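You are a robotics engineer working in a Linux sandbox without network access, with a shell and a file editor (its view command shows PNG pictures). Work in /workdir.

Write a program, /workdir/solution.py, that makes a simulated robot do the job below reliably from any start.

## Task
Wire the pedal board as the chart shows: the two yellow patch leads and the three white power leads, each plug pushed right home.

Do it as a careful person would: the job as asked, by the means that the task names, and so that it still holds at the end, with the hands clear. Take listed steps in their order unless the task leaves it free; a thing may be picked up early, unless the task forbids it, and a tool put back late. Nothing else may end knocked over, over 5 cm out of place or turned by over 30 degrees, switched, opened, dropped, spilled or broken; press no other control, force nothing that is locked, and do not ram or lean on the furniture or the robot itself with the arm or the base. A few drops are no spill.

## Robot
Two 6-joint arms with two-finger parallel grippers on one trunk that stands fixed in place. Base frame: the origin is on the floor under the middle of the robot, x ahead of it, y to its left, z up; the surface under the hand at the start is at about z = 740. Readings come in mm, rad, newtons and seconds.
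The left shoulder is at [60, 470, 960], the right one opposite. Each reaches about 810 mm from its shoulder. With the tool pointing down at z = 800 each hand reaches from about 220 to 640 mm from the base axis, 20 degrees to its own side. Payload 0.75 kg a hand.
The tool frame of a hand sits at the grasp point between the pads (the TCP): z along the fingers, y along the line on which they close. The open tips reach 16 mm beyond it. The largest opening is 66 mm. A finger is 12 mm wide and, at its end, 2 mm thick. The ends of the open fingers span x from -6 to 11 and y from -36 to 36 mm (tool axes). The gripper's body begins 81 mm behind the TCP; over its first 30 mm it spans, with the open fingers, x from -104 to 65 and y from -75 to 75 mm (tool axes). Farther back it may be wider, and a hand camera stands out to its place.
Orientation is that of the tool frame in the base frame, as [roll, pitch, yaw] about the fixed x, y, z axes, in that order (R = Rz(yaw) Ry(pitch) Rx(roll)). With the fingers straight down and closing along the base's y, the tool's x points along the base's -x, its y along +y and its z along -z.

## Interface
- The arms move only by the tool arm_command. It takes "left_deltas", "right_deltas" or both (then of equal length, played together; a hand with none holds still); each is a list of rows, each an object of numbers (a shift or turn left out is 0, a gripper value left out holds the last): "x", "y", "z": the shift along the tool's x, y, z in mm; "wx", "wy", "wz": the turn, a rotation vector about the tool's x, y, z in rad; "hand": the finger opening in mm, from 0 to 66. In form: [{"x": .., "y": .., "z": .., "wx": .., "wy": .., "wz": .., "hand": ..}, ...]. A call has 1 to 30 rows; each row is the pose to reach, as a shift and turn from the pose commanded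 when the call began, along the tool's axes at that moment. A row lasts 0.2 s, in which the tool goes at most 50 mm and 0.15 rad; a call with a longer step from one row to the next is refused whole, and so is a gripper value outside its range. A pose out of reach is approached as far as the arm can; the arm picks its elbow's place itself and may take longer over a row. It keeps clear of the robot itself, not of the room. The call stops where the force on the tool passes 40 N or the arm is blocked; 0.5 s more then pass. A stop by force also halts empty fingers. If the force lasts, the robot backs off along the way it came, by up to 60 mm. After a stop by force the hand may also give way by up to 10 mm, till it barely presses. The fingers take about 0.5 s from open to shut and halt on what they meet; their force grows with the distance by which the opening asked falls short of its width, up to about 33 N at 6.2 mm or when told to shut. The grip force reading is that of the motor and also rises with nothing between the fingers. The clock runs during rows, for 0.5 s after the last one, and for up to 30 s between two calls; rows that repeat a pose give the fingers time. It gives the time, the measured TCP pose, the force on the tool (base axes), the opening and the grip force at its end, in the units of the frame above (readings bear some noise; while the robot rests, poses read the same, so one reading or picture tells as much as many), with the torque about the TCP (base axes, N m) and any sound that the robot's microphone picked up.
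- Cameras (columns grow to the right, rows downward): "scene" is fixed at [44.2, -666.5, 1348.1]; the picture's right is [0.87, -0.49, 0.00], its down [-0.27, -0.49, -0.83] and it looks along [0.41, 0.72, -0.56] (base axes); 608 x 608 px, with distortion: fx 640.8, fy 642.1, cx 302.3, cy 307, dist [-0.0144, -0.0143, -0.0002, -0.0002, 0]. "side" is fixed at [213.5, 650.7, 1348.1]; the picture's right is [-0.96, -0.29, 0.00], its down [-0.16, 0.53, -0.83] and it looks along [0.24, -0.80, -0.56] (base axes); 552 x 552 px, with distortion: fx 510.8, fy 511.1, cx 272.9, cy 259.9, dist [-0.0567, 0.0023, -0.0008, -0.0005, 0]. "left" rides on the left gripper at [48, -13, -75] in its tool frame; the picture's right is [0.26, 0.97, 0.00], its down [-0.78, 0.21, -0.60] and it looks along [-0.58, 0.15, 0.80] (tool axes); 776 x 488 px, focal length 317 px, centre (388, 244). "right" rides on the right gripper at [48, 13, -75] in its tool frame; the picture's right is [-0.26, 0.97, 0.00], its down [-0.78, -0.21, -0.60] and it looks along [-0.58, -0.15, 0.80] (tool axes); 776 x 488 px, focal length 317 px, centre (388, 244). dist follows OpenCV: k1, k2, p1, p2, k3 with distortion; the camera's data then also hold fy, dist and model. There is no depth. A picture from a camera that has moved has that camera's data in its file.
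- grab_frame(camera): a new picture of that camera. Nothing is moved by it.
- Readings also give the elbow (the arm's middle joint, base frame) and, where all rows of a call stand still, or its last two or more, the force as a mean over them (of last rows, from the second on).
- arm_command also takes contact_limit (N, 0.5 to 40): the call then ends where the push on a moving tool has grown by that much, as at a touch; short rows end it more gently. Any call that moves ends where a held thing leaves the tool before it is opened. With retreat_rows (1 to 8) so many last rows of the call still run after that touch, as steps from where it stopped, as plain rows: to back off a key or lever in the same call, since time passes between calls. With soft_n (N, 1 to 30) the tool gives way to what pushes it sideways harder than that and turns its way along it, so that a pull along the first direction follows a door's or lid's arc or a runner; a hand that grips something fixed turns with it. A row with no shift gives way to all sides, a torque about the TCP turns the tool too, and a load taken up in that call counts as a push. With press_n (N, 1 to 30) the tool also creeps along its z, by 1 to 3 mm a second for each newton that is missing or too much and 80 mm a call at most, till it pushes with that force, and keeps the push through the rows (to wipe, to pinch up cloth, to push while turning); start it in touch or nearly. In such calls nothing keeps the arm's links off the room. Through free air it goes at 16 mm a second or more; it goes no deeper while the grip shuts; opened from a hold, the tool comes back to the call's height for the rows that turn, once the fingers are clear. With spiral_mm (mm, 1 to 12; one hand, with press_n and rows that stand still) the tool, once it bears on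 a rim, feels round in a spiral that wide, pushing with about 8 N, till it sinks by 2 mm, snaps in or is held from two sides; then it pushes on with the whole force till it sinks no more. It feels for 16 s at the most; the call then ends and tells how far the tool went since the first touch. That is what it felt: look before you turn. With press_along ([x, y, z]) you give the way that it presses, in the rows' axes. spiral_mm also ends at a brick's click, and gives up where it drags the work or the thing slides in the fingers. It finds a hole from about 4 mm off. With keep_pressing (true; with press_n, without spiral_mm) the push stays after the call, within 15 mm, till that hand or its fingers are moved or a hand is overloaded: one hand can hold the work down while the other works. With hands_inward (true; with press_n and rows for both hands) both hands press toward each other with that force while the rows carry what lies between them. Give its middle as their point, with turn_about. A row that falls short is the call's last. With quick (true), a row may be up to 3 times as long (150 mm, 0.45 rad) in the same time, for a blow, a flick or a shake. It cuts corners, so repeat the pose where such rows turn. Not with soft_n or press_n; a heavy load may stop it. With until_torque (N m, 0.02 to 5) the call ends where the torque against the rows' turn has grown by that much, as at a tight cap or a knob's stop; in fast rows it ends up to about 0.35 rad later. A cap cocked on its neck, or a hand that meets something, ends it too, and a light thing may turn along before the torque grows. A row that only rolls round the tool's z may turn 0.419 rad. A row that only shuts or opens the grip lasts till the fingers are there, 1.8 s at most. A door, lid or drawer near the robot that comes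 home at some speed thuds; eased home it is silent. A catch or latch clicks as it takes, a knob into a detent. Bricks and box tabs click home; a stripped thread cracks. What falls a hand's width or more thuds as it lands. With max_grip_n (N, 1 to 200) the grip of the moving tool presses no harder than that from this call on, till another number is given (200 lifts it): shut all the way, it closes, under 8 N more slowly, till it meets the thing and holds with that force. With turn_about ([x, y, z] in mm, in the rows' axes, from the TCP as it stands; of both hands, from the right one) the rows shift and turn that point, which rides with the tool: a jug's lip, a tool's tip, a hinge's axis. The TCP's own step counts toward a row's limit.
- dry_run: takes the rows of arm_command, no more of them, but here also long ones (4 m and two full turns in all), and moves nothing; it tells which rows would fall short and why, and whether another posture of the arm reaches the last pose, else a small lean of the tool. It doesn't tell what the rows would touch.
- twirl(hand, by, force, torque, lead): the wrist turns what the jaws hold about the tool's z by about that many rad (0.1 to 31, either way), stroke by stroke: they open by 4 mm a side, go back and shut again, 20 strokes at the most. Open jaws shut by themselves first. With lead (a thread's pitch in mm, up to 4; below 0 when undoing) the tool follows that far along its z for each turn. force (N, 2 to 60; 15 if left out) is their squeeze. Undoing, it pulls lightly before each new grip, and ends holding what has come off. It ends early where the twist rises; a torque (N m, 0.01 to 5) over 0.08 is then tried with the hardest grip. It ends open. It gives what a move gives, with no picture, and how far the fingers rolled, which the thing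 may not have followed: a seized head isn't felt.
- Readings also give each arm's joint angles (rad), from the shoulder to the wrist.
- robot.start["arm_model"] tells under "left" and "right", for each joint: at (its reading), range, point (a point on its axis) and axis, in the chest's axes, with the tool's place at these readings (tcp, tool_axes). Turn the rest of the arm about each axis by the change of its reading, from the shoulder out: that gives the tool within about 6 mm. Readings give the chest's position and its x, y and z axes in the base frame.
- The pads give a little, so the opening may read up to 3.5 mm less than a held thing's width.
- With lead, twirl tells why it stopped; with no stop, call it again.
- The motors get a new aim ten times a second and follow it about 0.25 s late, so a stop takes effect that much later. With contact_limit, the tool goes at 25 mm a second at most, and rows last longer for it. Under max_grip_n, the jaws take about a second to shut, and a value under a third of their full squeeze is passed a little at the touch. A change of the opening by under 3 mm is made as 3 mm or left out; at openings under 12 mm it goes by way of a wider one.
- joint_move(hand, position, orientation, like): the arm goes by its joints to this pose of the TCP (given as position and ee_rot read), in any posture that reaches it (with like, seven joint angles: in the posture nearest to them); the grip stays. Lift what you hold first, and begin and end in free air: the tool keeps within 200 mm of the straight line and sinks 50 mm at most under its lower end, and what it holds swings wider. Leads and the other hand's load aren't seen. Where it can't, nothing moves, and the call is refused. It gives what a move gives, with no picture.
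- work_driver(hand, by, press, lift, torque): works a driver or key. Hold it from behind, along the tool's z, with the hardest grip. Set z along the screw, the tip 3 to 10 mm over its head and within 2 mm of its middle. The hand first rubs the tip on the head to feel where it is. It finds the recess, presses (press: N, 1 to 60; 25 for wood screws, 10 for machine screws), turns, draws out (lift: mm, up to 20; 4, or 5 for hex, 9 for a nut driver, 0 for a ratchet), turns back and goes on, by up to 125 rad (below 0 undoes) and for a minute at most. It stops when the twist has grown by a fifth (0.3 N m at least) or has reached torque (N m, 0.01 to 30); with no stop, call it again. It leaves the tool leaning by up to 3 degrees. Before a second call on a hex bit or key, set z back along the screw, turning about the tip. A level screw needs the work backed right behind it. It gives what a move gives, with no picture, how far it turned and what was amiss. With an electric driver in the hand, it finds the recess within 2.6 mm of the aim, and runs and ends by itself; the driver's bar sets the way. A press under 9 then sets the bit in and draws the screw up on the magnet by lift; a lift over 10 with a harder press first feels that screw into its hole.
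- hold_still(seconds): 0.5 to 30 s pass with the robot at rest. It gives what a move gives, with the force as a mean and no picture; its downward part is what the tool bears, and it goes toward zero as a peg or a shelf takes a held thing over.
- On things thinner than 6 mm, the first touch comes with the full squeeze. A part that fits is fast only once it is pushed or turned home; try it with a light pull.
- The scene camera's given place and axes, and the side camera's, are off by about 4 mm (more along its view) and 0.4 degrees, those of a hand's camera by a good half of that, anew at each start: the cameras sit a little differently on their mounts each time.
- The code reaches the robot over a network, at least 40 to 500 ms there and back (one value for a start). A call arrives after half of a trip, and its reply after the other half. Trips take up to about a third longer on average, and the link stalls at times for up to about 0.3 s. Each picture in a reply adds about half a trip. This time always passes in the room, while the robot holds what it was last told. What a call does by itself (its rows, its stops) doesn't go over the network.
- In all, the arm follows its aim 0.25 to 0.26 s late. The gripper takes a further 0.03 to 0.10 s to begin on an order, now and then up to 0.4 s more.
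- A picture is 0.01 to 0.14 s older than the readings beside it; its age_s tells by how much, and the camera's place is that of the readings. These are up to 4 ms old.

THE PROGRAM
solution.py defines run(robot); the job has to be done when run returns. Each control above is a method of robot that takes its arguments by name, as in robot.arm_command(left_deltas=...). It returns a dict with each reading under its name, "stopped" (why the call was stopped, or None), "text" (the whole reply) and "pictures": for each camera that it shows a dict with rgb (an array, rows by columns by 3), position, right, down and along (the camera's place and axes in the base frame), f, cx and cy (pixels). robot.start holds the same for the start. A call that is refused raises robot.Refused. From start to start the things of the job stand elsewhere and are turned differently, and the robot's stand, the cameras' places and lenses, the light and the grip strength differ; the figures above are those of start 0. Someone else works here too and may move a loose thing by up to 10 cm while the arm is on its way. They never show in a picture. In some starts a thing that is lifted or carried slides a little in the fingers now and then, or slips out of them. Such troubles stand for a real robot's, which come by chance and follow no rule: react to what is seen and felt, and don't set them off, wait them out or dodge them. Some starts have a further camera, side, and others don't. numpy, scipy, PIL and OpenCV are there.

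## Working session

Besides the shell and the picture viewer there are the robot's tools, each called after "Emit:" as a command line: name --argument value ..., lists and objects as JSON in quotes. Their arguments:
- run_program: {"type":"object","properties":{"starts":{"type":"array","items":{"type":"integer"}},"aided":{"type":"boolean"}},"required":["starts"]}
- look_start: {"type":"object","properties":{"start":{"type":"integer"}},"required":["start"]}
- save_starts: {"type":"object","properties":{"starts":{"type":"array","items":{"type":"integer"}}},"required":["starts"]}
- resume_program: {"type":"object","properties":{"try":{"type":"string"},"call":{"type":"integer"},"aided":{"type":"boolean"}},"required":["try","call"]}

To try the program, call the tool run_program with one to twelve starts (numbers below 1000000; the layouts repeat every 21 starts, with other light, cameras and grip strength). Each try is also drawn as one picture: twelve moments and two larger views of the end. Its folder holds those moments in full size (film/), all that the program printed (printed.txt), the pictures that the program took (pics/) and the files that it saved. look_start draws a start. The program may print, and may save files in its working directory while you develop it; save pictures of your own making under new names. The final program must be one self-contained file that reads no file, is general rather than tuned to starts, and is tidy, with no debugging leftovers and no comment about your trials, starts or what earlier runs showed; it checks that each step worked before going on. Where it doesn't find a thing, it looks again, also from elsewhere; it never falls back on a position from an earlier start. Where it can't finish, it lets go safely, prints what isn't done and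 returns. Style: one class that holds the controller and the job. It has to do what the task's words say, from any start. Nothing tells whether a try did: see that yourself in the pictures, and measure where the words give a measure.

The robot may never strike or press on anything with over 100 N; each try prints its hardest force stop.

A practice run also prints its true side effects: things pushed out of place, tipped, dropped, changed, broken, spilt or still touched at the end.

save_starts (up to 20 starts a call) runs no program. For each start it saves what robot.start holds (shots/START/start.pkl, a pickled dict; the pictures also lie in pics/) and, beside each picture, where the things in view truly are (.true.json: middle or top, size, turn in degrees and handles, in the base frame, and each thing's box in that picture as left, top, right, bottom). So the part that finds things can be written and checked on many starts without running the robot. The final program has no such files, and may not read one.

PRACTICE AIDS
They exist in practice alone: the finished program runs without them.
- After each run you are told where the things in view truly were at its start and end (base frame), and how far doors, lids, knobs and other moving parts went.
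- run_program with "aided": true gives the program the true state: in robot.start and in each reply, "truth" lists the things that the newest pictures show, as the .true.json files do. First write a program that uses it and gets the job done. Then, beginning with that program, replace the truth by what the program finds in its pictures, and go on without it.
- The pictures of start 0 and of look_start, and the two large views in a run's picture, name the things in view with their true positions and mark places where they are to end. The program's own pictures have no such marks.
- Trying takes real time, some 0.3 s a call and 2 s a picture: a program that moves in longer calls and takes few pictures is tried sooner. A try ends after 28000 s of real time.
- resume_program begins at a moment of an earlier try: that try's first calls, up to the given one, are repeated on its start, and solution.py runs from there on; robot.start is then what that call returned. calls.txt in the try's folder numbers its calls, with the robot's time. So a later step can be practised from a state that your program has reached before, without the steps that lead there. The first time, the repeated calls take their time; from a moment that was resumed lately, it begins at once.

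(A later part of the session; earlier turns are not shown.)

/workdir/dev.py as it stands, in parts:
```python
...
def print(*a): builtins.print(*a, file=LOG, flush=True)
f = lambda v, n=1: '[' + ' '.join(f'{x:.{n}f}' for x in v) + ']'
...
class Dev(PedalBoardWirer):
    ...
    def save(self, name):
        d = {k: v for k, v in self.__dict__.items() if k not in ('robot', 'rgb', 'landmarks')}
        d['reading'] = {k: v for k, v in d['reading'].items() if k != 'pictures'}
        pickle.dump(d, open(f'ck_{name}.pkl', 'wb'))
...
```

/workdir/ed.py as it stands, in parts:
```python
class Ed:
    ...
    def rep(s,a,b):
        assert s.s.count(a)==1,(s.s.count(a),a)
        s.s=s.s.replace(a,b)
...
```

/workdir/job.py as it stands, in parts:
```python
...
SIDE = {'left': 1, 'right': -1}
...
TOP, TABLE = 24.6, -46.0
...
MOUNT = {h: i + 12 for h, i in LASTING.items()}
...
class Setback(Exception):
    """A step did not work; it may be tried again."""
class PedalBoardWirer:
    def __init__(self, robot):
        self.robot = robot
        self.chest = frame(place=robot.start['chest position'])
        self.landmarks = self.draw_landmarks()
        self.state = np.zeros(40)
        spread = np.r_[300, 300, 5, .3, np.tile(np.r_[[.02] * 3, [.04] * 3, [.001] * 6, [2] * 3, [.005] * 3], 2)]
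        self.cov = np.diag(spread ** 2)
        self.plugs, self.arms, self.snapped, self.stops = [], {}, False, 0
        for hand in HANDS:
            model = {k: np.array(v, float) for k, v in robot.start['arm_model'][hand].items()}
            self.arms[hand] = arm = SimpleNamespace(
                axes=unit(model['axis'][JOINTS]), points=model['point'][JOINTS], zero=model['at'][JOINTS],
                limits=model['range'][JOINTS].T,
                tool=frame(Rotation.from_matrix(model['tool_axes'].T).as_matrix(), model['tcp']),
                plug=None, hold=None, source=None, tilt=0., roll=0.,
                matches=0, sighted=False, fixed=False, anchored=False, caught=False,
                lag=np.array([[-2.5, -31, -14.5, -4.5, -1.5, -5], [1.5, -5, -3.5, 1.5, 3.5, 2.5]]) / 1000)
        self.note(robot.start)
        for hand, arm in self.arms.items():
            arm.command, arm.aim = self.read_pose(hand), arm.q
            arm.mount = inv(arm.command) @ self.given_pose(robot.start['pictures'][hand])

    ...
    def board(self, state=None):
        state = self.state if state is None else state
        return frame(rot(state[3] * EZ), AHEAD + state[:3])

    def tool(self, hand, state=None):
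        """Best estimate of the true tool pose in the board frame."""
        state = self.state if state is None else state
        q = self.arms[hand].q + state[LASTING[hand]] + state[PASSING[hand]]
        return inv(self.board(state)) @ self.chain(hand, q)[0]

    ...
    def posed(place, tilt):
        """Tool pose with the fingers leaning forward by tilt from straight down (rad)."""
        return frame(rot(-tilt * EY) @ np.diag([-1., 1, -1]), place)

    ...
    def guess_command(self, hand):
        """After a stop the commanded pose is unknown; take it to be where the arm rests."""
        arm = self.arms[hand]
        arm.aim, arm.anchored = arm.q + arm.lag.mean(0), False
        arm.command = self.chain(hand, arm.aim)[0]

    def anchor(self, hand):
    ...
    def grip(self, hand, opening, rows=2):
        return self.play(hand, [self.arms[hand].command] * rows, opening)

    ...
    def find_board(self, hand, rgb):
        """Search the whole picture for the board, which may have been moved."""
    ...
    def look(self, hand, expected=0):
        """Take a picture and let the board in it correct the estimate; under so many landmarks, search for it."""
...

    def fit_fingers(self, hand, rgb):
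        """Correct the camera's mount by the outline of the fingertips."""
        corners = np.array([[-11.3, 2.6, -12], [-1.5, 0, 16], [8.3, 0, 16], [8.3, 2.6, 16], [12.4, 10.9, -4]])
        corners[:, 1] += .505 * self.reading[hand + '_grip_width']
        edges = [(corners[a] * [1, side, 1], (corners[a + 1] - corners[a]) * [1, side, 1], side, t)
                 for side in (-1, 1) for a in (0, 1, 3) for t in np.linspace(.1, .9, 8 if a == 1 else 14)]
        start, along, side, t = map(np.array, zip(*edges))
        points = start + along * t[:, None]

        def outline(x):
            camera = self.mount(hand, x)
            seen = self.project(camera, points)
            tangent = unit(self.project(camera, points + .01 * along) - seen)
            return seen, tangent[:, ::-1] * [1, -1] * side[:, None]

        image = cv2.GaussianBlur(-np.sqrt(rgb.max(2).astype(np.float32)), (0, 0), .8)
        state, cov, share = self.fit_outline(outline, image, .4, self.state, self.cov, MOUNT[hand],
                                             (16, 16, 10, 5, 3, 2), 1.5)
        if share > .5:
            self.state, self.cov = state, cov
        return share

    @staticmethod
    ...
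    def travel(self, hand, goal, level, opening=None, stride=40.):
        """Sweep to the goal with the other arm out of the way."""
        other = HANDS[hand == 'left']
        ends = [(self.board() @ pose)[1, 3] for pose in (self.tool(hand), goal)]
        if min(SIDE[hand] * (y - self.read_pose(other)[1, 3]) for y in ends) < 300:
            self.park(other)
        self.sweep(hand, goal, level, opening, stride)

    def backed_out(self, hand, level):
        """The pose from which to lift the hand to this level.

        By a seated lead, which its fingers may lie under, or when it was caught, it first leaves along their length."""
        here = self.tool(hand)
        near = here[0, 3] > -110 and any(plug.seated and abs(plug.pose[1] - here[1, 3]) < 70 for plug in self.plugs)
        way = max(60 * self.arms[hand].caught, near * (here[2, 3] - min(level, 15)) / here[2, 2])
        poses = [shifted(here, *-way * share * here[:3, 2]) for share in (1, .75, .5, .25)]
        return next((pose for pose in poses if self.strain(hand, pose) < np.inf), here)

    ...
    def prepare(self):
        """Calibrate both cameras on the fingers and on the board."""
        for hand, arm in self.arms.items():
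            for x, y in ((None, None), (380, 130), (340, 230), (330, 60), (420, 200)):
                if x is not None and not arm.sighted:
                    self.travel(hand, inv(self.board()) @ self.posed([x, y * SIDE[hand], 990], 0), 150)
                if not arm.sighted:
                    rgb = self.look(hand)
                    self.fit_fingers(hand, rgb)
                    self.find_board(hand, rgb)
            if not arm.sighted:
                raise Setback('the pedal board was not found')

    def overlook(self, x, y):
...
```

```bash
cd /workdir; cat ed.py; cat > e17.py <<'E'
from ed import Ed
e=Ed('job.py')
e.rep("matches=0, sighted=False, fixed=False, anchored=False, caught=False,","matches=0, gauged=False, sighted=False, fixed=False, anchored=False, caught=False,")
e.rep('''    def fit_fingers(self, hand, rgb):
        """Correct the camera's mount by the outline of the fingertips."""''','''    def fit_fingers(self, hand, rgb, needed):
        """Correct the camera's mount by the outline of the fingertips, if the needed share of it is seen."""''')
e.rep('''        if share > .5:
            self.state, self.cov = state, cov
        return share
''','''        if share > needed:
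            self.state, self.cov, self.arms[hand].gauged = state, cov, True
''')
e.rep('''        """Calibrate both cameras on the fingers and on the board."""
        for hand, arm in self.arms.items():
            for x, y in ((None, None), (380, 130), (340, 230), (330, 60), (420, 200)):
                if x is not None and not arm.sighted:
                    self.travel(hand, inv(self.board()) @ self.posed([x, y * SIDE[hand], 990], 0), 150)
                if not arm.sighted:
                    rgb = self.look(hand)
                    self.fit_fingers(hand, rgb)
                    self.find_board(hand, rgb)
            if not arm.sighted:
                raise Setback('the pedal board was not found')
''','''        """Calibrate both cameras on the fingers and on the board, from other places while either is not seen well."""
        for hand, arm in self.arms.items():
            for k, (x, y) in enumerate(((None, None), (380, 130), (340, 230), (330, 60), (420, 200), (290, 180))):
                if arm.gauged and arm.sighted:
                    break
                if k:
                    self.travel(hand, inv(self.board()) @ self.posed([x, y * SIDE[hand], 990], 0), 150)
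                rgb = self.look(hand)
                if not arm.gauged:
                    self.fit_fingers(hand, rgb, .8 - .06 * k)
                if not arm.sighted:
                    self.find_board(hand, rgb)
            if not (arm.gauged and arm.sighted):
                raise Setback('the fingertips were not seen' if arm.sighted else 'the pedal board was not found')
''')
e.rep('''    def backed_out(self, hand, level):
''','''    def by_seated(self, place):
        """Whether fingers at this place may be among the leads that hang from the sockets."""
        return place[0] > -110 and any(plug.seated and abs(plug.pose[1] - place[1]) < 70 for plug in self.plugs)

    def backed_out(self, hand, level):
''')
e.rep('''        near = here[0, 3] > -110 and any(plug.seated and abs(plug.pose[1] - here[1, 3]) < 70 for plug in self.plugs)
''','''        near = self.by_seated(here[:3, 3])
''')
e.rep('''        arm = self.arms[hand]
        arm.plug = arm.hold = None
        self.grip(hand, min(66, max(20, self.reading[hand + '_grip_width'] + 9)))
''','''        """Let go, widely if a lead may run between the fingers farther up, and lift the hand."""
        arm, place = self.arms[hand], self.tool(hand)[:3, 3]
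        arm.plug = arm.hold = None
        least = 32 if place[2] < TABLE / 2 and self.by_seated(place) else 20
        self.grip(hand, min(66, max(least, self.reading[hand + '_grip_width'] + 9)))
''')
e.save()
e=Ed('dev.py')
e.rep('''    def fit_fingers(self, hand, rgb):
        share = super().fit_fingers(hand, rgb); print('  fingers', hand, round(share, 2), f(self.state[MOUNT[hand]][:3]), f(self.state[MOUNT[hand]][3:] * 1000)); return share''','''    def fit_fingers(self, hand, rgb, needed):
        super().fit_fingers(hand, rgb, needed); print('  fingers', hand, needed, self.arms[hand].gauged, f(self.state[MOUNT[hand]][:3]), f(self.state[MOUNT[hand]][3:] * 1000))''')
e.save()
E
python3 e17.py; awk 'length>120' job.py; python3 -m pyflakes job.py 2>/dev/null; sed -n 120,200p dev.py; grep -h -A3 "^  fingers" runs/0{37,38,39,40}_start*/log.txt | grep -c "find_board.*False"
```

```text
class Ed:
    def __init__(s,f='job.py'): s.f=f; s.s=open(f).read()
    def rep(s,a,b):
        assert s.s.count(a)==1,(s.s.count(a),a)
        s.s=s.s.replace(a,b)
    def between(s,a,b,new):
        assert s.s.count(a)==1,(s.s.count(a),a)
        i=s.s.index(a); j=s.s.index(b,i+1) if b else len(s.s); s.s=s.s[:i]+new+s.s[j:]
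    def save(s): open(s.f,'w').write(s.s)
    global T0
    p = Proxy(robot); T0 = time.time()
    try: experiment(p)
    except Exception: print(traceback.format_exc())
    pickle.dump(p.log, open('log.pkl', 'wb')); print('END real', round(time.time() - T0), 'calls', p.n)
def experiment(robot):
    Dev(robot).run()
2
```

```bash
cd /workdir; cp job.py old/job_v17.py; (cat job.py; printf '\n\ndef run(robot):\n    PedalBoardWirer(robot).run()\n') > solution.py; cp solution.py old/solution_v17.py; python3 -c "import solution; print('ok')"; tail -22 solution.py
```

```text
ok
            return step(*arguments)
        except (Setback, self.robot.Refused, np.linalg.LinAlgError) as why:
            print('Setback:', why)
            return None

    def run(self):
        """Work until every plug has been seen home or the arms keep snagging; clear the hands, tell what is left."""
        for _ in range(STEPS):
            if self.stops >= STOPS or self.attempt(self.advance) is False:
                break
        for _ in range(2):
            self.attempt(self.recover)
            for hand in sorted(HANDS, key=lambda hand: SIDE[hand] * self.read_pose(hand)[1, 3]):
                self.attempt(self.park, hand, 170, 1030)
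        if not self.plugs:
            print('Not done: the board or its leads were not found.')
        for plug in self.undone():
            print(f'Not done: the {plug.kind} plug of {plug.socket} is not known to be home.')


def run(robot):
    PedalBoardWirer(robot).run()
```

Emit:
run_program --starts '[604,700,701,702,703,704,705,706,707,708,709,710]' --aided false

```text
start 604: the program ran to its end; ended at 733 s after 397 calls; force stops 0; side effects: none; picture: runs/041_start604/film.png
truly, at the start (base frame, mm): yellow patch lead middle [310.0, 237.0, 743.0]; yellow patch plug middle [423.0, 244.0, 747.0], turned 82.0 degrees; yellow patch plug middle [416.0, 197.0, 747.0], turned 82.0 degrees; yellow patch lead middle [326.0, 61.0, 743.0]; yellow patch plug middle [438.0, 62.0, 747.0], turned 80.0 degrees; yellow patch plug middle [430.0, 15.0, 747.0], turned 76.0 degrees; white power lead middle [365.0, 414.0, 742.0]; white power plug middle [478.0, 414.0, 745.0], turned 78.0 degrees; white power plug middle [468.0, 367.0, 745.0], turned 78.0 degrees; white power lead middle [367.0, 126.0, 742.0]; white power plug middle [478.0, 146.0, 745.0], turned 88.0 degrees; white power plug middle [476.0, 98.0, 745.0], turned 88.0 degrees; white power lead middle [308.0, -14.0, 742.0]; white power plug middle [418.0, -41.0, 745.0], turned 65.0 degrees; white power plug middle [397.0, -84.0, 745.0], turned 62.0 degrees; pedal board middle [589.0, 160.0, 782.0], turned -93.0 degrees
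truly, at the end (base frame, mm): yellow patch lead middle [435.0, 235.0, 765.0]; yellow patch plug middle [539.0, 318.0, 786.0], turned 87.0 degrees; yellow patch plug middle [529.0, 138.0, 786.0], turned 87.0 degrees; yellow patch lead middle [415.0, 40.0, 765.0]; yellow patch plug middle [524.0, 58.0, 786.0], turned 87.0 degrees; yellow patch plug middle [521.0, 8.0, 786.0], turned 87.0 degrees; white power lead middle [421.0, 316.0, 764.0]; white power plug middle [531.0, 358.0, 786.0], turned 87.0 degrees; white power plug middle [526.0, 268.0, 786.0], turned 87.0 degrees; white power lead middle [412.0, 148.0, 764.0]; white power plug middle [521.0, 188.0, 786.0], turned 87.0 degrees; white power plug middle [516.0, 99.0, 786.0], turned 87.0 degrees; white power lead middle [429.0, 105.0, 774.0]; white power plug middle [524.0, 228.0, 786.0], turned 87.0 degrees; white power plug middle [509.0, -31.0, 786.0], turned 87.0 degrees; brown flat box left front ear middle [410.0, -362.0, 741.0], turned to -0.0 degrees (shut 90.0, open 0.0)
truly, parts that move: brown flat box inner wall turns from 90 (shut) to 0 (open) degrees: -0 at the start, -0 to -0 on the way, -0 at the end; brown flat box left front ear turns from 90 (shut) to 0 (open) degrees: -0 at the start, -0 to -0 on the way, -0 at the end

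start 700: the program ran to its end; ended at 840 s after 423 calls; force stops 0; side effects: none; picture: runs/041_start700/film.png
truly, at the start (base frame, mm): yellow patch lead middle [252.0, 150.0, 744.0]; yellow patch plug middle [362.0, 177.0, 747.0], turned 92.0 degrees; yellow patch plug middle [363.0, 128.0, 747.0], turned 89.0 degrees; yellow patch lead middle [307.0, -62.0, 743.0]; yellow patch plug middle [414.0, -27.0, 747.0], turned 96.0 degrees; yellow patch plug middle [419.0, -75.0, 747.0], turned 96.0 degrees; white power lead middle [344.0, 236.0, 742.0]; white power plug middle [454.0, 261.0, 745.0], turned 90.0 degrees; white power plug middle [454.0, 213.0, 745.0], turned 90.0 degrees; white power lead middle [306.0, 101.0, 742.0]; white power plug middle [417.0, 82.0, 745.0], turned 68.0 degrees; white power plug middle [399.0, 37.0, 745.0], turned 68.0 degrees; white power lead middle [324.0, -220.0, 742.0]; white power plug middle [408.0, -145.0, 745.0], turned 120.0 degrees; white power plug middle [432.0, -186.0, 745.0], turned 120.0 degrees; blue-tipped pole piece middle [366.0, 455.0, 754.0], turned -90.0 degrees
truly, at the end (base frame, mm): yellow patch lead middle [425.0, 151.0, 766.0]; yellow patch plug middle [530.0, 233.0, 786.0], turned 86.0 degrees; yellow patch plug middle [517.0, 54.0, 786.0], turned 86.0 degrees; yellow patch lead middle [402.0, -43.0, 765.0]; yellow patch plug middle [512.0, -26.0, 786.0], turned 86.0 degrees; yellow patch plug middle [508.0, -76.0, 786.0], turned 86.0 degrees; white power lead middle [413.0, 234.0, 764.0]; white power plug middle [523.0, 274.0, 786.0], turned 86.0 degrees; white power plug middle [517.0, 184.0, 786.0], turned 86.0 degrees; white power lead middle [401.0, 64.0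, 763.0]; white power plug middle [511.0, 104.0, 786.0], turned 86.0 degrees; white power plug middle [504.0, 14.0, 786.0], turned 86.0 degrees; white power lead middle [417.0, 21.0, 772.0]; white power plug middle [514.0, 144.0, 786.0], turned 86.0 degrees; white power plug middle [495.0, -115.0, 786.0], turned 85.0 degrees; white rewound pickup middle [490.0, -313.0, 749.0], turned -6.0 degrees
truly, parts that move: brown flat box left front ear turns from 90 (shut) to 0 (open) degrees: -0 at the start, -0 to -0 on the way, -0 at the end

start 701: the program ran to its end; ended at 866 s after 411 calls; force stops 0; side effects: none; picture: runs/041_start701/film.png
truly, at the start (base frame, mm): yellow patch lead middle [257.0, 82.0, 743.0]; yellow patch plug middle [366.0, 114.0, 747.0], turned 94.0 degrees; yellow patch plug middle [369.0, 66.0, 747.0], turned 94.0 degrees; yellow patch lead middle [300.0, -98.0, 745.0]; yellow patch plug middle [414.0, -96.0, 747.0], turned 82.0 degrees; yellow patch plug middle [404.0, -142.0, 747.0], turned 77.0 degrees; white power lead middle [304.0, 236.0, 742.0]; white power plug middle [414.0, 262.0, 745.0], turned 91.0 degrees; white power plug middle [415.0, 214.0, 745.0], turned 91.0 degrees; white power lead middle [283.0, -54.0, 742.0]; white power plug middle [377.0, 9.0, 745.0], turned 112.0 degrees; white power plug middle [392.0, -33.0, 745.0], turned 110.0 degrees; white power lead middle [336.0, -287.0, 742.0]; white power plug middle [416.0, -207.0, 745.0], turned 122.0 degrees; white power plug middle [442.0, -248.0, 745.0], turned 122.0 degrees; red-tipped pole piece middle [330.0, 355.0, 754.0], turned -90.0 degrees
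truly, at the end (base frame, mm): yellow patch lead middle [424.0, 45.0, 768.0]; yellow patch plug middle [526.0, 133.0, 786.0], turned 89.0 degrees; yellow patch plug middle [522.0, -46.0, 786.0], turned 89.0 degrees; yellow patch lead middle [412.0, -150.0, 767.0]; yellow patch plug middle [521.0, -126.0, 786.0], turned 89.0 degrees; yellow patch plug middle [520.0, -176.0, 786.0], turned 89.0 degrees; white power lead middle [408.0, 127.0, 764.0]; white power plug middle [516.0, 174.0, 786.0], turned 89.0 degrees; white power plug middle [514.0, 84.0, 786.0], turned 89.0 degrees; white power lead middle [405.0, -43.0, 762.0]; white power plug middle [513.0, 4.0, 786.0], turned 89.0 degrees; white power plug middle [511.0, -86.0, 786.0], turned 89.0 degrees; white power lead middle [425.0, -85.0, 771.0]; white power plug middle [513.0, 43.0, 786.0], turned 91.0 degrees; white power plug middle [509.0, -216.0, 787.0], turned 88.0 degrees; red-tipped pole piece middle [330.0, 355.0, 754.0], turned -90.0 degrees
truly, parts that move: brown flat box left front ear turns from 90 (shut) to 0 (open) degrees: -0 at the start, -0 to -0 on the way, -0 at the end

start 702: the program ran to its end; ended at 835 s after 406 calls; force stops 0; side effects: none; picture: runs/041_start702/film.png
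truly, at the start (base frame, mm): yellow patch lead middle [305.0, 224.0, 743.0]; yellow patch plug middle [418.0, 236.0, 747.0], turned 84.0 degrees; yellow patch plug middle [413.0, 188.0, 747.0], turned 84.0 degrees; yellow patch lead middle [273.0, -50.0, 744.0]; yellow patch plug middle [370.0, 9.0, 747.0], turned 112.0 degrees; yellow patch plug middle [385.0, -35.0, 747.0], turned 108.0 degrees; white power lead middle [331.0, 334.0, 742.0]; white power plug middle [435.0, 380.0, 745.0], turned 101.0 degrees; white power plug middle [444.0, 333.0, 745.0], turned 101.0 degrees; white power lead middle [328.0, 115.0, 742.0]; white power plug middle [440.0, 132.0, 745.0], turned 86.0 degrees; white power plug middle [436.0, 84.0, 745.0], turned 86.0 degrees; white power lead middle [285.0, -123.0, 742.0]; white power plug middle [394.0, -107.0, 745.0], turned 89.0 degrees; white power plug middle [396.0, -154.0, 745.0], turned 85.0 degrees; pedal board middle [555.0, 162.0, 782.0], turned -92.0 degrees
truly, at the end (base frame, mm): yellow patch lead middle [399.0, 234.0, 768.0]; yellow patch plug middle [503.0, 319.0, 786.0], turned 88.0 degrees; yellow patch plug middle [495.0, 139.0, 786.0], turned 87.0 degrees; yellow patch lead middle [383.0, 49.0, 771.0]; yellow patch plug middle [492.0, 59.0, 786.0], turned 88.0 degrees; yellow patch plug middle [490.0, 9.0, 786.0], turned 88.0 degrees; white power lead middle [385.0, 317.0, 764.0]; white power plug middle [494.0, 359.0, 786.0], turned 88.0 degrees; white power plug middle [490.0, 270.0, 786.0], turned 88.0 degrees; white power lead middle [381.0, 130.0, 766.0]; white power plug middle [487.0, 190.0, 786.0], turned 88.0 degrees; white power plug middle [484.0, 100.0, 786.0], turned 88.0 degrees; white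 power lead middle [396.0, 102.0, 772.0]; white power plug middle [489.0, 229.0, 786.0], turned 88.0 degrees; white power plug middle [478.0, -30.0, 786.0], turned 88.0 degrees; pedal board middle [555.0, 162.0, 782.0], turned -92.0 degrees
truly, parts that move: brown flat box left front ear turns from 90 (shut) to 0 (open) degrees: -0 at the start, -0 to -0 on the way, -0 at the end

start 703: the program ran to its end; ended at 827 s after 442 calls; force stops 0; side effects: none; picture: runs/041_start703/film.png
truly, at the start (base frame, mm): yellow patch lead middle [267.0, 162.0, 743.0]; yellow patch plug middle [351.0, 239.0, 747.0], turned 120.0 degrees; yellow patch plug middle [375.0, 198.0, 747.0], turned 120.0 degrees; yellow patch lead middle [305.0, -41.0, 743.0]; yellow patch plug middle [407.0, 7.0, 747.0], turned 105.0 degrees; yellow patch plug middle [419.0, -39.0, 747.0], turned 101.0 degrees; white power lead middle [320.0, 294.0, 742.0]; white power plug middle [428.0, 329.0, 745.0], turned 96.0 degrees; white power plug middle [432.0, 281.0, 745.0], turned 96.0 degrees; white power lead middle [283.0, 44.0, 742.0]; white power plug middle [367.0, 120.0, 745.0], turned 120.0 degrees; white power plug middle [391.0, 78.0, 745.0], turned 120.0 degrees; white power lead middle [307.0, -113.0, 742.0]; white power plug middle [416.0, -88.0, 745.0], turned 96.0 degrees; white power plug middle [419.0, -136.0, 745.0], turned 89.0 degrees; pedal board middle [560.0, 115.0, 782.0], turned -92.0 degrees
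truly, at the end (base frame, mm): yellow patch lead middle [414.0, 193.0, 768.0]; yellow patch plug middle [521.0, 275.0, 786.0], turned 86.0 degrees; yellow patch plug middle [507.0, 96.0, 786.0], turned 85.0 degrees; yellow patch lead middle [391.0, -4.0, 769.0]; yellow patch plug middle [501.0, 16.0, 786.0], turned 85.0 degrees; yellow patch plug middle [498.0, -34.0, 786.0], turned 86.0 degrees; white power lead middle [403.0, 283.0, 766.0]; white power plug middle [514.0, 316.0, 786.0], turned 86.0 degrees; white power plug middle [507.0, 226.0, 786.0], turned 86.0 degrees; white power lead middle [391.0, 105.0, 762.0]; white power plug middle [501.0, 147.0, 786.0], turned 85.0 degrees; white power plug middle [494.0, 57.0, 786.0], turned 86.0 degrees; white power lead middle [408.0, 64.0, 770.0]; white power plug middle [504.0, 186.0, 786.0], turned 86.0 degrees; white power plug middle [484.0, -73.0, 786.0], turned 85.0 degrees; white rewound pickup middle [490.0, -263.0, 749.0], turned -6.0 degrees
truly, parts that move: brown flat box left front ear turns from 90 (shut) to 0 (open) degrees: -0 at the start, -0 to -0 on the way, -0 at the end

start 704: the program ran to its end; ended at 771 s after 414 calls; force stops 0; side effects: none; picture: runs/041_start704/film.png
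truly, at the start (base frame, mm): yellow patch lead middle [322.0, 215.0, 745.0]; yellow patch plug middle [428.0, 247.0, 747.0], turned 97.0 degrees; yellow patch plug middle [435.0, 212.0, 747.0], turned 98.0 degrees; yellow patch lead middle [260.0, -16.0, 744.0]; yellow patch plug middle [351.0, 52.0, 747.0], turned 115.0 degrees; yellow patch plug middle [370.0, 7.0, 747.0], turned 111.0 degrees; white power lead middle [348.0, 317.0, 742.0]; white power plug middle [458.0, 346.0, 745.0], turned 93.0 degrees; white power plug middle [460.0, 298.0, 745.0], turned 92.0 degrees; white power lead middle [290.0, 208.0, 743.0]; white power plug middle [396.0, 170.0, 746.0], turned 59.0 degrees; white power plug middle [370.0, 126.0, 745.0], turned 59.0 degrees; white power lead middle [293.0, -56.0, 742.0]; white power plug middle [406.0, -46.0, 745.0], turned 84.0 degrees; white power plug middle [400.0, -94.0, 745.0], turned 82.0 degrees; pedal board middle [580.0, 103.0, 782.0], turned -93.0 degrees
truly, at the end (base frame, mm): yellow patch lead middle [427.0, 175.0, 765.0]; yellow patch plug middle [531.0, 261.0, 786.0], turned 87.0 degrees; yellow patch plug middle [520.0, 81.0, 786.0], turned 86.0 degrees; yellow patch lead middle [407.0, -16.0, 765.0]; yellow patch plug middle [516.0, 1.0, 786.0], turned 87.0 degrees; yellow patch plug middle [513.0, -48.0, 786.0], turned 87.0 degrees; white power lead middle [413.0, 261.0, 764.0]; white power plug middle [523.0, 301.0, 786.0], turned 87.0 degrees; white power plug middle [518.0, 212.0, 786.0], turned 87.0 degrees; white power lead middle [424.0, 117.0, 767.0]; white power plug middle [513.0, 132.0, 786.0], turned -93.0 degrees; white power plug middle [508.0, 42.0, 786.0], turned -94.0 degrees; white power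 lead middle [421.0, 48.0, 772.0]; white power plug middle [515.0, 172.0, 786.0], turned 87.0 degrees; white power plug middle [501.0, -88.0, 786.0], turned 86.0 degrees; white rewound pickup middle [490.0, -263.0, 749.0], turned -6.0 degrees
truly, parts that move: brown flat box left front ear turns from 90 (shut) to 0 (open) degrees: -0 at the start, -0 to -0 on the way, -0 at the end

start 705: the program ran to its end; ended at 664 s after 361 calls; force stops 0; side effects: none; picture: runs/041_start705/film.png
truly, at the start (base frame, mm): yellow patch lead middle [288.0, 64.0, 743.0]; yellow patch plug middle [390.0, 113.0, 747.0], turned 103.0 degrees; yellow patch plug middle [401.0, 67.0, 747.0], turned 103.0 degrees; yellow patch lead middle [309.0, -95.0, 746.0]; yellow patch plug middle [417.0, -128.0, 747.0], turned 60.0 degrees; yellow patch plug middle [394.0, -171.0, 747.0], turned 60.0 degrees; white power lead middle [354.0, 197.0, 742.0]; white power plug middle [440.0, 271.0, 745.0], turned 118.0 degrees; white power plug middle [463.0, 228.0, 745.0], turned 118.0 degrees; white power lead middle [305.0, -79.0, 742.0]; white power plug middle [402.0, -21.0, 745.0], turned 111.0 degrees; white power plug middle [415.0, -62.0, 745.0], turned 104.0 degrees; white power lead middle [359.0, -248.0, 742.0]; white power plug middle [470.0, -228.0, 745.0], turned 88.0 degrees; white power plug middle [469.0, -276.0, 745.0], turned 88.0 degrees; pedal board middle [581.0, -6.0, 782.0], turned -88.0 degrees
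truly, at the end (base frame, mm): yellow patch lead middle [421.0, 55.0, 768.0]; yellow patch plug middle [519.0, 148.0, 786.0], turned 92.0 degrees; yellow patch plug middle [523.0, -32.0, 786.0], turned 91.0 degrees; yellow patch lead middle [418.0, -141.0, 767.0]; yellow patch plug middle [526.0, -112.0, 786.0], turned 91.0 degrees; yellow patch plug middle [527.0, -162.0, 786.0], turned 92.0 degrees; white power lead middle [402.0, 137.0, 764.0]; white power plug middle [507.0, 188.0, 786.0], turned 92.0 degrees; white power plug middle [510.0, 98.0, 786.0], turned 91.0 degrees; white power lead middle [407.0, -34.0, 762.0]; white power plug middle [512.0, 18.0, 786.0], turned 91.0 degrees; white power plug middle [514.0, -72.0, 786.0], turned 91.0 degrees; white power lead middle [427.0, -74.0, 770.0]; white power plug middle [511.0, 57.0, 786.0], turned 93.0 degrees; white power plug middle [518.0, -202.0, 786.0], turned 91.0 degrees; red-tipped pole piece middle [330.0, 355.0, 754.0], turned -90.0 degrees
truly, parts that move: brown flat box left front ear turns from 90 (shut) to 0 (open) degrees: -0 at the start, -0 to -0 on the way, -0 at the end

start 706: the program ran to its end; ended at 832 s after 441 calls; force stops 0; side effects: none; picture: runs/041_start706/film.png
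truly, at the start (base frame, mm): yellow patch lead middle [300.0, 238.0, 743.0]; yellow patch plug middle [413.0, 241.0, 747.0], turned 79.0 degrees; yellow patch plug middle [404.0, 194.0, 747.0], turned 79.0 degrees; yellow patch lead middle [353.0, 33.0, 743.0]; yellow patch plug middle [466.0, 19.0, 747.0], turned 70.0 degrees; yellow patch plug middle [449.0, -26.0, 747.0], turned 70.0 degrees; white power lead middle [341.0, 335.0, 742.0]; white power plug middle [442.0, 386.0, 745.0], turned 104.0 degrees; white power plug middle [454.0, 339.0, 745.0], turned 104.0 degrees; white power lead middle [350.0, 137.0, 742.0]; white power plug middle [462.0, 128.0, 745.0], turned 73.0 degrees; white power plug middle [448.0, 82.0, 745.0], turned 73.0 degrees; white power lead middle [338.0, -60.0, 742.0]; white power plug middle [450.0, -75.0, 745.0], turned 70.0 degrees; white power plug middle [434.0, -120.0, 745.0], turned 70.0 degrees; pedal board middle [596.0, 109.0, 782.0], turned -85.0 degrees
truly, at the end (base frame, mm): yellow patch lead middle [448.0, 172.0, 768.0]; yellow patch plug middle [545.0, 266.0, 786.0], turned 92.0 degrees; yellow patch plug middle [551.0, 87.0, 786.0], turned 92.0 degrees; yellow patch lead middle [447.0, -23.0, 765.0]; yellow patch plug middle [554.0, 7.0, 786.0], turned 92.0 degrees; yellow patch plug middle [556.0, -43.0, 786.0], turned 92.0 degrees; white power lead middle [428.0, 254.0, 764.0]; white power plug middle [533.0, 306.0, 786.0], turned 92.0 degrees; white power plug middle [536.0, 216.0, 786.0], turned 92.0 degrees; white power lead middle [434.0, 90.0, 762.0]; white power plug middle [539.0, 136.0, 786.0], turned 92.0 degrees; white power plug middle [542.0, 46.0, 785.0], turned 92.0 degrees; white power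 lead middle [455.0, 43.0, 773.0]; white power plug middle [538.0, 176.0, 786.0], turned 93.0 degrees; white power plug middle [547.0, -84.0, 786.0], turned 92.0 degrees; brown flat box left front ear middle [410.0, -362.0, 741.0], turned to -0.0 degrees (shut 90.0, open 0.0)
truly, parts that move: brown flat box inner wall turns from 90 (shut) to 0 (open) degrees: -0 at the start, -0 to -0 on the way, -0 at the end; brown flat box left front ear turns from 90 (shut) to 0 (open) degrees: -0 at the start, -0 to -0 on the way, -0 at the end

start 707: the program ran to its end; ended at 897 s after 422 calls; force stops 0; side effects: none; picture: runs/041_start707/film.png
truly, at the start (base frame, mm): yellow patch lead middle [315.0, 273.0, 743.0]; yellow patch plug middle [421.0, 234.0, 747.0], turned 57.0 degrees; yellow patch plug middle [395.0, 193.0, 747.0], turned 57.0 degrees; yellow patch lead middle [332.0, 37.0, 743.0]; yellow patch plug middle [445.0, 34.0, 747.0], turned 76.0 degrees; yellow patch plug middle [434.0, -13.0, 747.0], turned 76.0 degrees; white power lead middle [304.0, 360.0, 742.0]; white power plug middle [417.0, 353.0, 745.0], turned 74.0 degrees; white power plug middle [404.0, 307.0, 745.0], turned 74.0 degrees; white power lead middle [368.0, 127.0, 742.0]; white power plug middle [480.0, 146.0, 745.0], turned 87.0 degrees; white power plug middle [477.0, 98.0, 745.0], turned 87.0 degrees; white power lead middle [368.0, -173.0, 742.0]; white power plug middle [457.0, -103.0, 745.0], turned 116.0 degrees; white power plug middle [478.0, -146.0, 745.0], turned 116.0 degrees; blue-tipped pole piece middle [416.0, 505.0, 754.0], turned -90.0 degrees
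truly, at the end (base frame, mm): yellow patch lead middle [456.0, 211.0, 770.0]; yellow patch plug middle [558.0, 299.0, 786.0], turned 89.0 degrees; yellow patch plug middle [554.0, 120.0, 786.0], turned 88.0 degrees; yellow patch lead middle [444.0, 17.0, 765.0]; yellow patch plug middle [553.0, 39.0, 786.0], turned 89.0 degrees; yellow patch plug middle [552.0, -11.0, 786.0], turned 89.0 degrees; white power lead middle [441.0, 294.0, 765.0]; white power plug middle [549.0, 340.0, 786.0], turned 89.0 degrees; white power plug middle [547.0, 250.0, 786.0], turned 89.0 degrees; white power lead middle [437.0, 124.0, 763.0]; white power plug middle [545.0, 170.0, 786.0], turned 89.0 degrees; white power plug middle [543.0, 80.0, 786.0], turned 89.0 degrees; white power lead middle [456.0, 82.0, 773.0]; white power plug middle [546.0, 210.0, 786.0], turned 88.0 degrees; white power plug middle [541.0, -50.0, 786.0], turned 88.0 degrees; brown flat box left front ear middle [410.0, -362.0, 741.0], turned to -0.0 degrees (shut 90.0, open 0.0)
truly, parts that move: brown flat box inner wall turns from 90 (shut) to 0 (open) degrees: -0 at the start, -0 to -0 on the way, -0 at the end; brown flat box left front ear turns from 90 (shut) to 0 (open) degrees: -0 at the start, -0 to -0 on the way, -0 at the end

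start 708: the program ran to its end; ended at 663 s after 376 calls; force stops 0; side effects: none; picture: runs/041_start708/film.png
truly, at the start (base frame, mm): yellow patch lead middle [343.0, 67.0, 743.0]; yellow patch plug middle [453.0, 93.0, 747.0], turned 91.0 degrees; yellow patch plug middle [454.0, 46.0, 747.0], turned 91.0 degrees; yellow patch lead middle [346.0, -153.0, 743.0]; yellow patch plug middle [455.0, -122.0, 747.0], turned 93.0 degrees; yellow patch plug middle [457.0, -170.0, 747.0], turned 93.0 degrees; white power lead middle [282.0, 205.0, 742.0]; white power plug middle [391.0, 175.0, 745.0], turned 62.0 degrees; white power plug middle [369.0, 133.0, 745.0], turned 62.0 degrees; white power lead middle [363.0, -31.0, 742.0]; white power plug middle [476.0, -28.0, 745.0], turned 79.0 degrees; white power plug middle [467.0, -76.0, 745.0], turned 79.0 degrees; white power lead middle [260.0, -244.0, 742.0]; white power plug middle [373.0, -240.0, 745.0], turned 80.0 degrees; white power plug middle [364.0, -288.0, 745.0], turned 80.0 degrees; pedal board middle [579.0, -52.0, 782.0], turned -90.0 degrees
truly, at the end (base frame, mm): yellow patch lead middle [422.0, 12.0, 768.0]; yellow patch plug middle [522.0, 103.0, 786.0], turned 90.0 degrees; yellow patch plug middle [521.0, -77.0, 786.0], turned 90.0 degrees; yellow patch lead middle [412.0, -184.0, 769.0]; yellow patch plug middle [521.0, -157.0, 786.0], turned 90.0 degrees; yellow patch plug middle [521.0, -207.0, 786.0], turned 90.0 degrees; white power lead middle [405.0, 95.0, 764.0]; white power plug middle [512.0, 143.0, 786.0], turned 90.0 degrees; white power plug middle [512.0, 53.0, 786.0], turned 90.0 degrees; white power lead middle [405.0, -76.0, 762.0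]; white power plug middle [511.0, -27.0, 786.0], turned 90.0 degrees; white power plug middle [511.0, -117.0, 786.0], turned 90.0 degrees; white power lead middle [425.0, -115.0, 771.0]; white power plug middle [511.0, 13.0, 786.0], turned 90.0 degrees; white power plug middle [511.0, -247.0, 786.0], turned 89.0 degrees; red-tipped pole piece middle [330.0, 355.0, 754.0], turned -90.0 degrees
truly, parts that move: brown flat box left front ear turns from 90 (shut) to 0 (open) degrees: -0 at the start, -0 to -0 on the way, -0 at the end

start 709: the program ran to its end; ended at 812 s after 404 calls; force stops 0; side effects: none; picture: runs/041_start709/film.png
truly, at the start (base frame, mm): yellow patch lead middle [310.0, 237.0, 743.0]; yellow patch plug middle [423.0, 244.0, 747.0], turned 82.0 degrees; yellow patch plug middle [416.0, 197.0, 747.0], turned 82.0 degrees; yellow patch lead middle [326.0, 61.0, 743.0]; yellow patch plug middle [438.0, 62.0, 747.0], turned 80.0 degrees; yellow patch plug middle [430.0, 15.0, 747.0], turned 76.0 degrees; white power lead middle [365.0, 414.0, 742.0]; white power plug middle [478.0, 414.0, 745.0], turned 78.0 degrees; white power plug middle [468.0, 367.0, 745.0], turned 78.0 degrees; white power lead middle [367.0, 126.0, 742.0]; white power plug middle [478.0, 146.0, 745.0], turned 88.0 degrees; white power plug middle [476.0, 98.0, 745.0], turned 88.0 degrees; white power lead middle [308.0, -14.0, 742.0]; white power plug middle [418.0, -41.0, 745.0], turned 65.0 degrees; white power plug middle [397.0, -84.0, 745.0], turned 62.0 degrees; red-tipped pole piece middle [380.0, 505.0, 754.0], turned -90.0 degrees
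truly, at the end (base frame, mm): yellow patch lead middle [436.0, 235.0, 765.0]; yellow patch plug middle [540.0, 318.0, 786.0], turned 87.0 degrees; yellow patch plug middle [530.0, 138.0, 786.0], turned 87.0 degrees; yellow patch lead middle [416.0, 41.0, 765.0]; yellow patch plug middle [525.0, 58.0, 786.0], turned 87.0 degrees; yellow patch plug middle [522.0, 8.0, 786.0], turned 87.0 degrees; white power lead middle [422.0, 317.0, 765.0]; white power plug middle [532.0, 358.0, 786.0], turned 87.0 degrees; white power plug middle [527.0, 269.0, 786.0], turned 87.0 degrees; white power lead middle [413.0, 146.0, 763.0]; white power plug middle [522.0, 189.0, 786.0], turned 87.0 degrees; white power plug middle [517.0, 99.0, 786.0], turned 87.0 degrees; white power lead middle [429.0, 105.0, 772.0]; white power plug middle [525.0, 229.0, 786.0], turned 87.0 degrees; white power plug middle [509.0, -30.0, 786.0], turned 84.0 degrees; brown flat box left front ear middle [410.0, -362.0, 741.0], turned to -0.0 degrees (shut 90.0, open 0.0)
truly, parts that move: brown flat box inner wall turns from 90 (shut) to 0 (open) degrees: -0 at the start, -0 to -0 on the way, -0 at the end; brown flat box left front ear turns from 90 (shut) to 0 (open) degrees: -0 at the start, -0 to -0 on the way, -0 at the end

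start 710: the program ran to its end; ended at 978 s after 510 calls; force stops 0; side effects: none; picture: runs/041_start710/film.png
truly, at the start (base frame, mm): yellow patch lead middle [286.0, 134.0, 743.0]; yellow patch plug middle [398.0, 121.0, 747.0], turned 71.0 degrees; yellow patch plug middle [383.0, 76.0, 747.0], turned 71.0 degrees; yellow patch lead middle [283.0, -79.0, 746.0]; yellow patch plug middle [392.0, -124.0, 747.0], turned 57.0 degrees; yellow patch plug middle [354.0, -162.0, 747.0], turned 57.0 degrees; white power lead middle [338.0, 262.0, 742.0]; white power plug middle [451.0, 266.0, 745.0], turned 80.0 degrees; white power plug middle [442.0, 219.0, 745.0], turned 80.0 degrees; white power lead middle [352.0, -83.0, 743.0]; white power plug middle [454.0, -46.0, 745.0], turned 92.0 degrees; white power plug middle [469.0, -94.0, 745.0], turned 96.0 degrees; white power lead middle [365.0, -150.0, 743.0]; white power plug middle [476.0, -171.0, 745.0], turned 67.0 degrees; white power plug middle [457.0, -215.0, 745.0], turned 67.0 degrees; pedal board middle [582.0, -14.0, 782.0], turned -93.0 degrees
truly, at the end (base frame, mm): yellow patch lead middle [427.0, 57.0, 766.0]; yellow patch plug middle [530.0, 143.0, 786.0], turned 88.0 degrees; yellow patch plug middle [523.0, -36.0, 786.0], turned 87.0 degrees; yellow patch lead middle [409.0, -133.0, 771.0]; yellow patch plug middle [519.0, -116.0, 786.0], turned 88.0 degrees; yellow patch plug middle [517.0, -166.0, 786.0], turned 87.0 degrees; white power lead middle [413.0, 140.0, 764.0]; white power plug middle [522.0, 184.0, 786.0], turned 88.0 degrees; white power plug middle [518.0, 94.0, 786.0], turned 88.0 degrees; white power lead middle [420.0, -12.0, 765.0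]; white power plug middle [515.0, 14.0, 786.0], turned 88.0 degrees; white power plug middle [511.0, -76.0, 786.0], turned 87.0 degrees; white power lead middle [424.0, -69.0, 771.0]; white power plug middle [516.0, 53.0, 786.0], turned 90.0 degrees; white power plug middle [505.0, -206.0, 786.0], turned 87.0 degrees; red-tipped pole piece middle [330.0, 355.0, 754.0], turned -90.0 degrees
truly, parts that move: brown flat box left front ear turns from 90 (shut) to 0 (open) degrees: -0 at the start, -0 to -0 on the way, -0 at the end
```

```bash
cd /workdir; for d in runs/041_start*; do echo "$d: $(cat $d/printed.txt | cut -c1-100 | tr '\n' '|')"; done; ls runs/041_start710
```

```text
runs/041_start604: 
runs/041_start700: 
runs/041_start701: 
runs/041_start702: 
runs/041_start703: 
runs/041_start704: 
runs/041_start705: 
runs/041_start706: 
runs/041_start707: 
runs/041_start708: 
runs/041_start709: 
runs/041_start710: 
calls.txt
film
film.png
pics
printed.txt
solution.py
```

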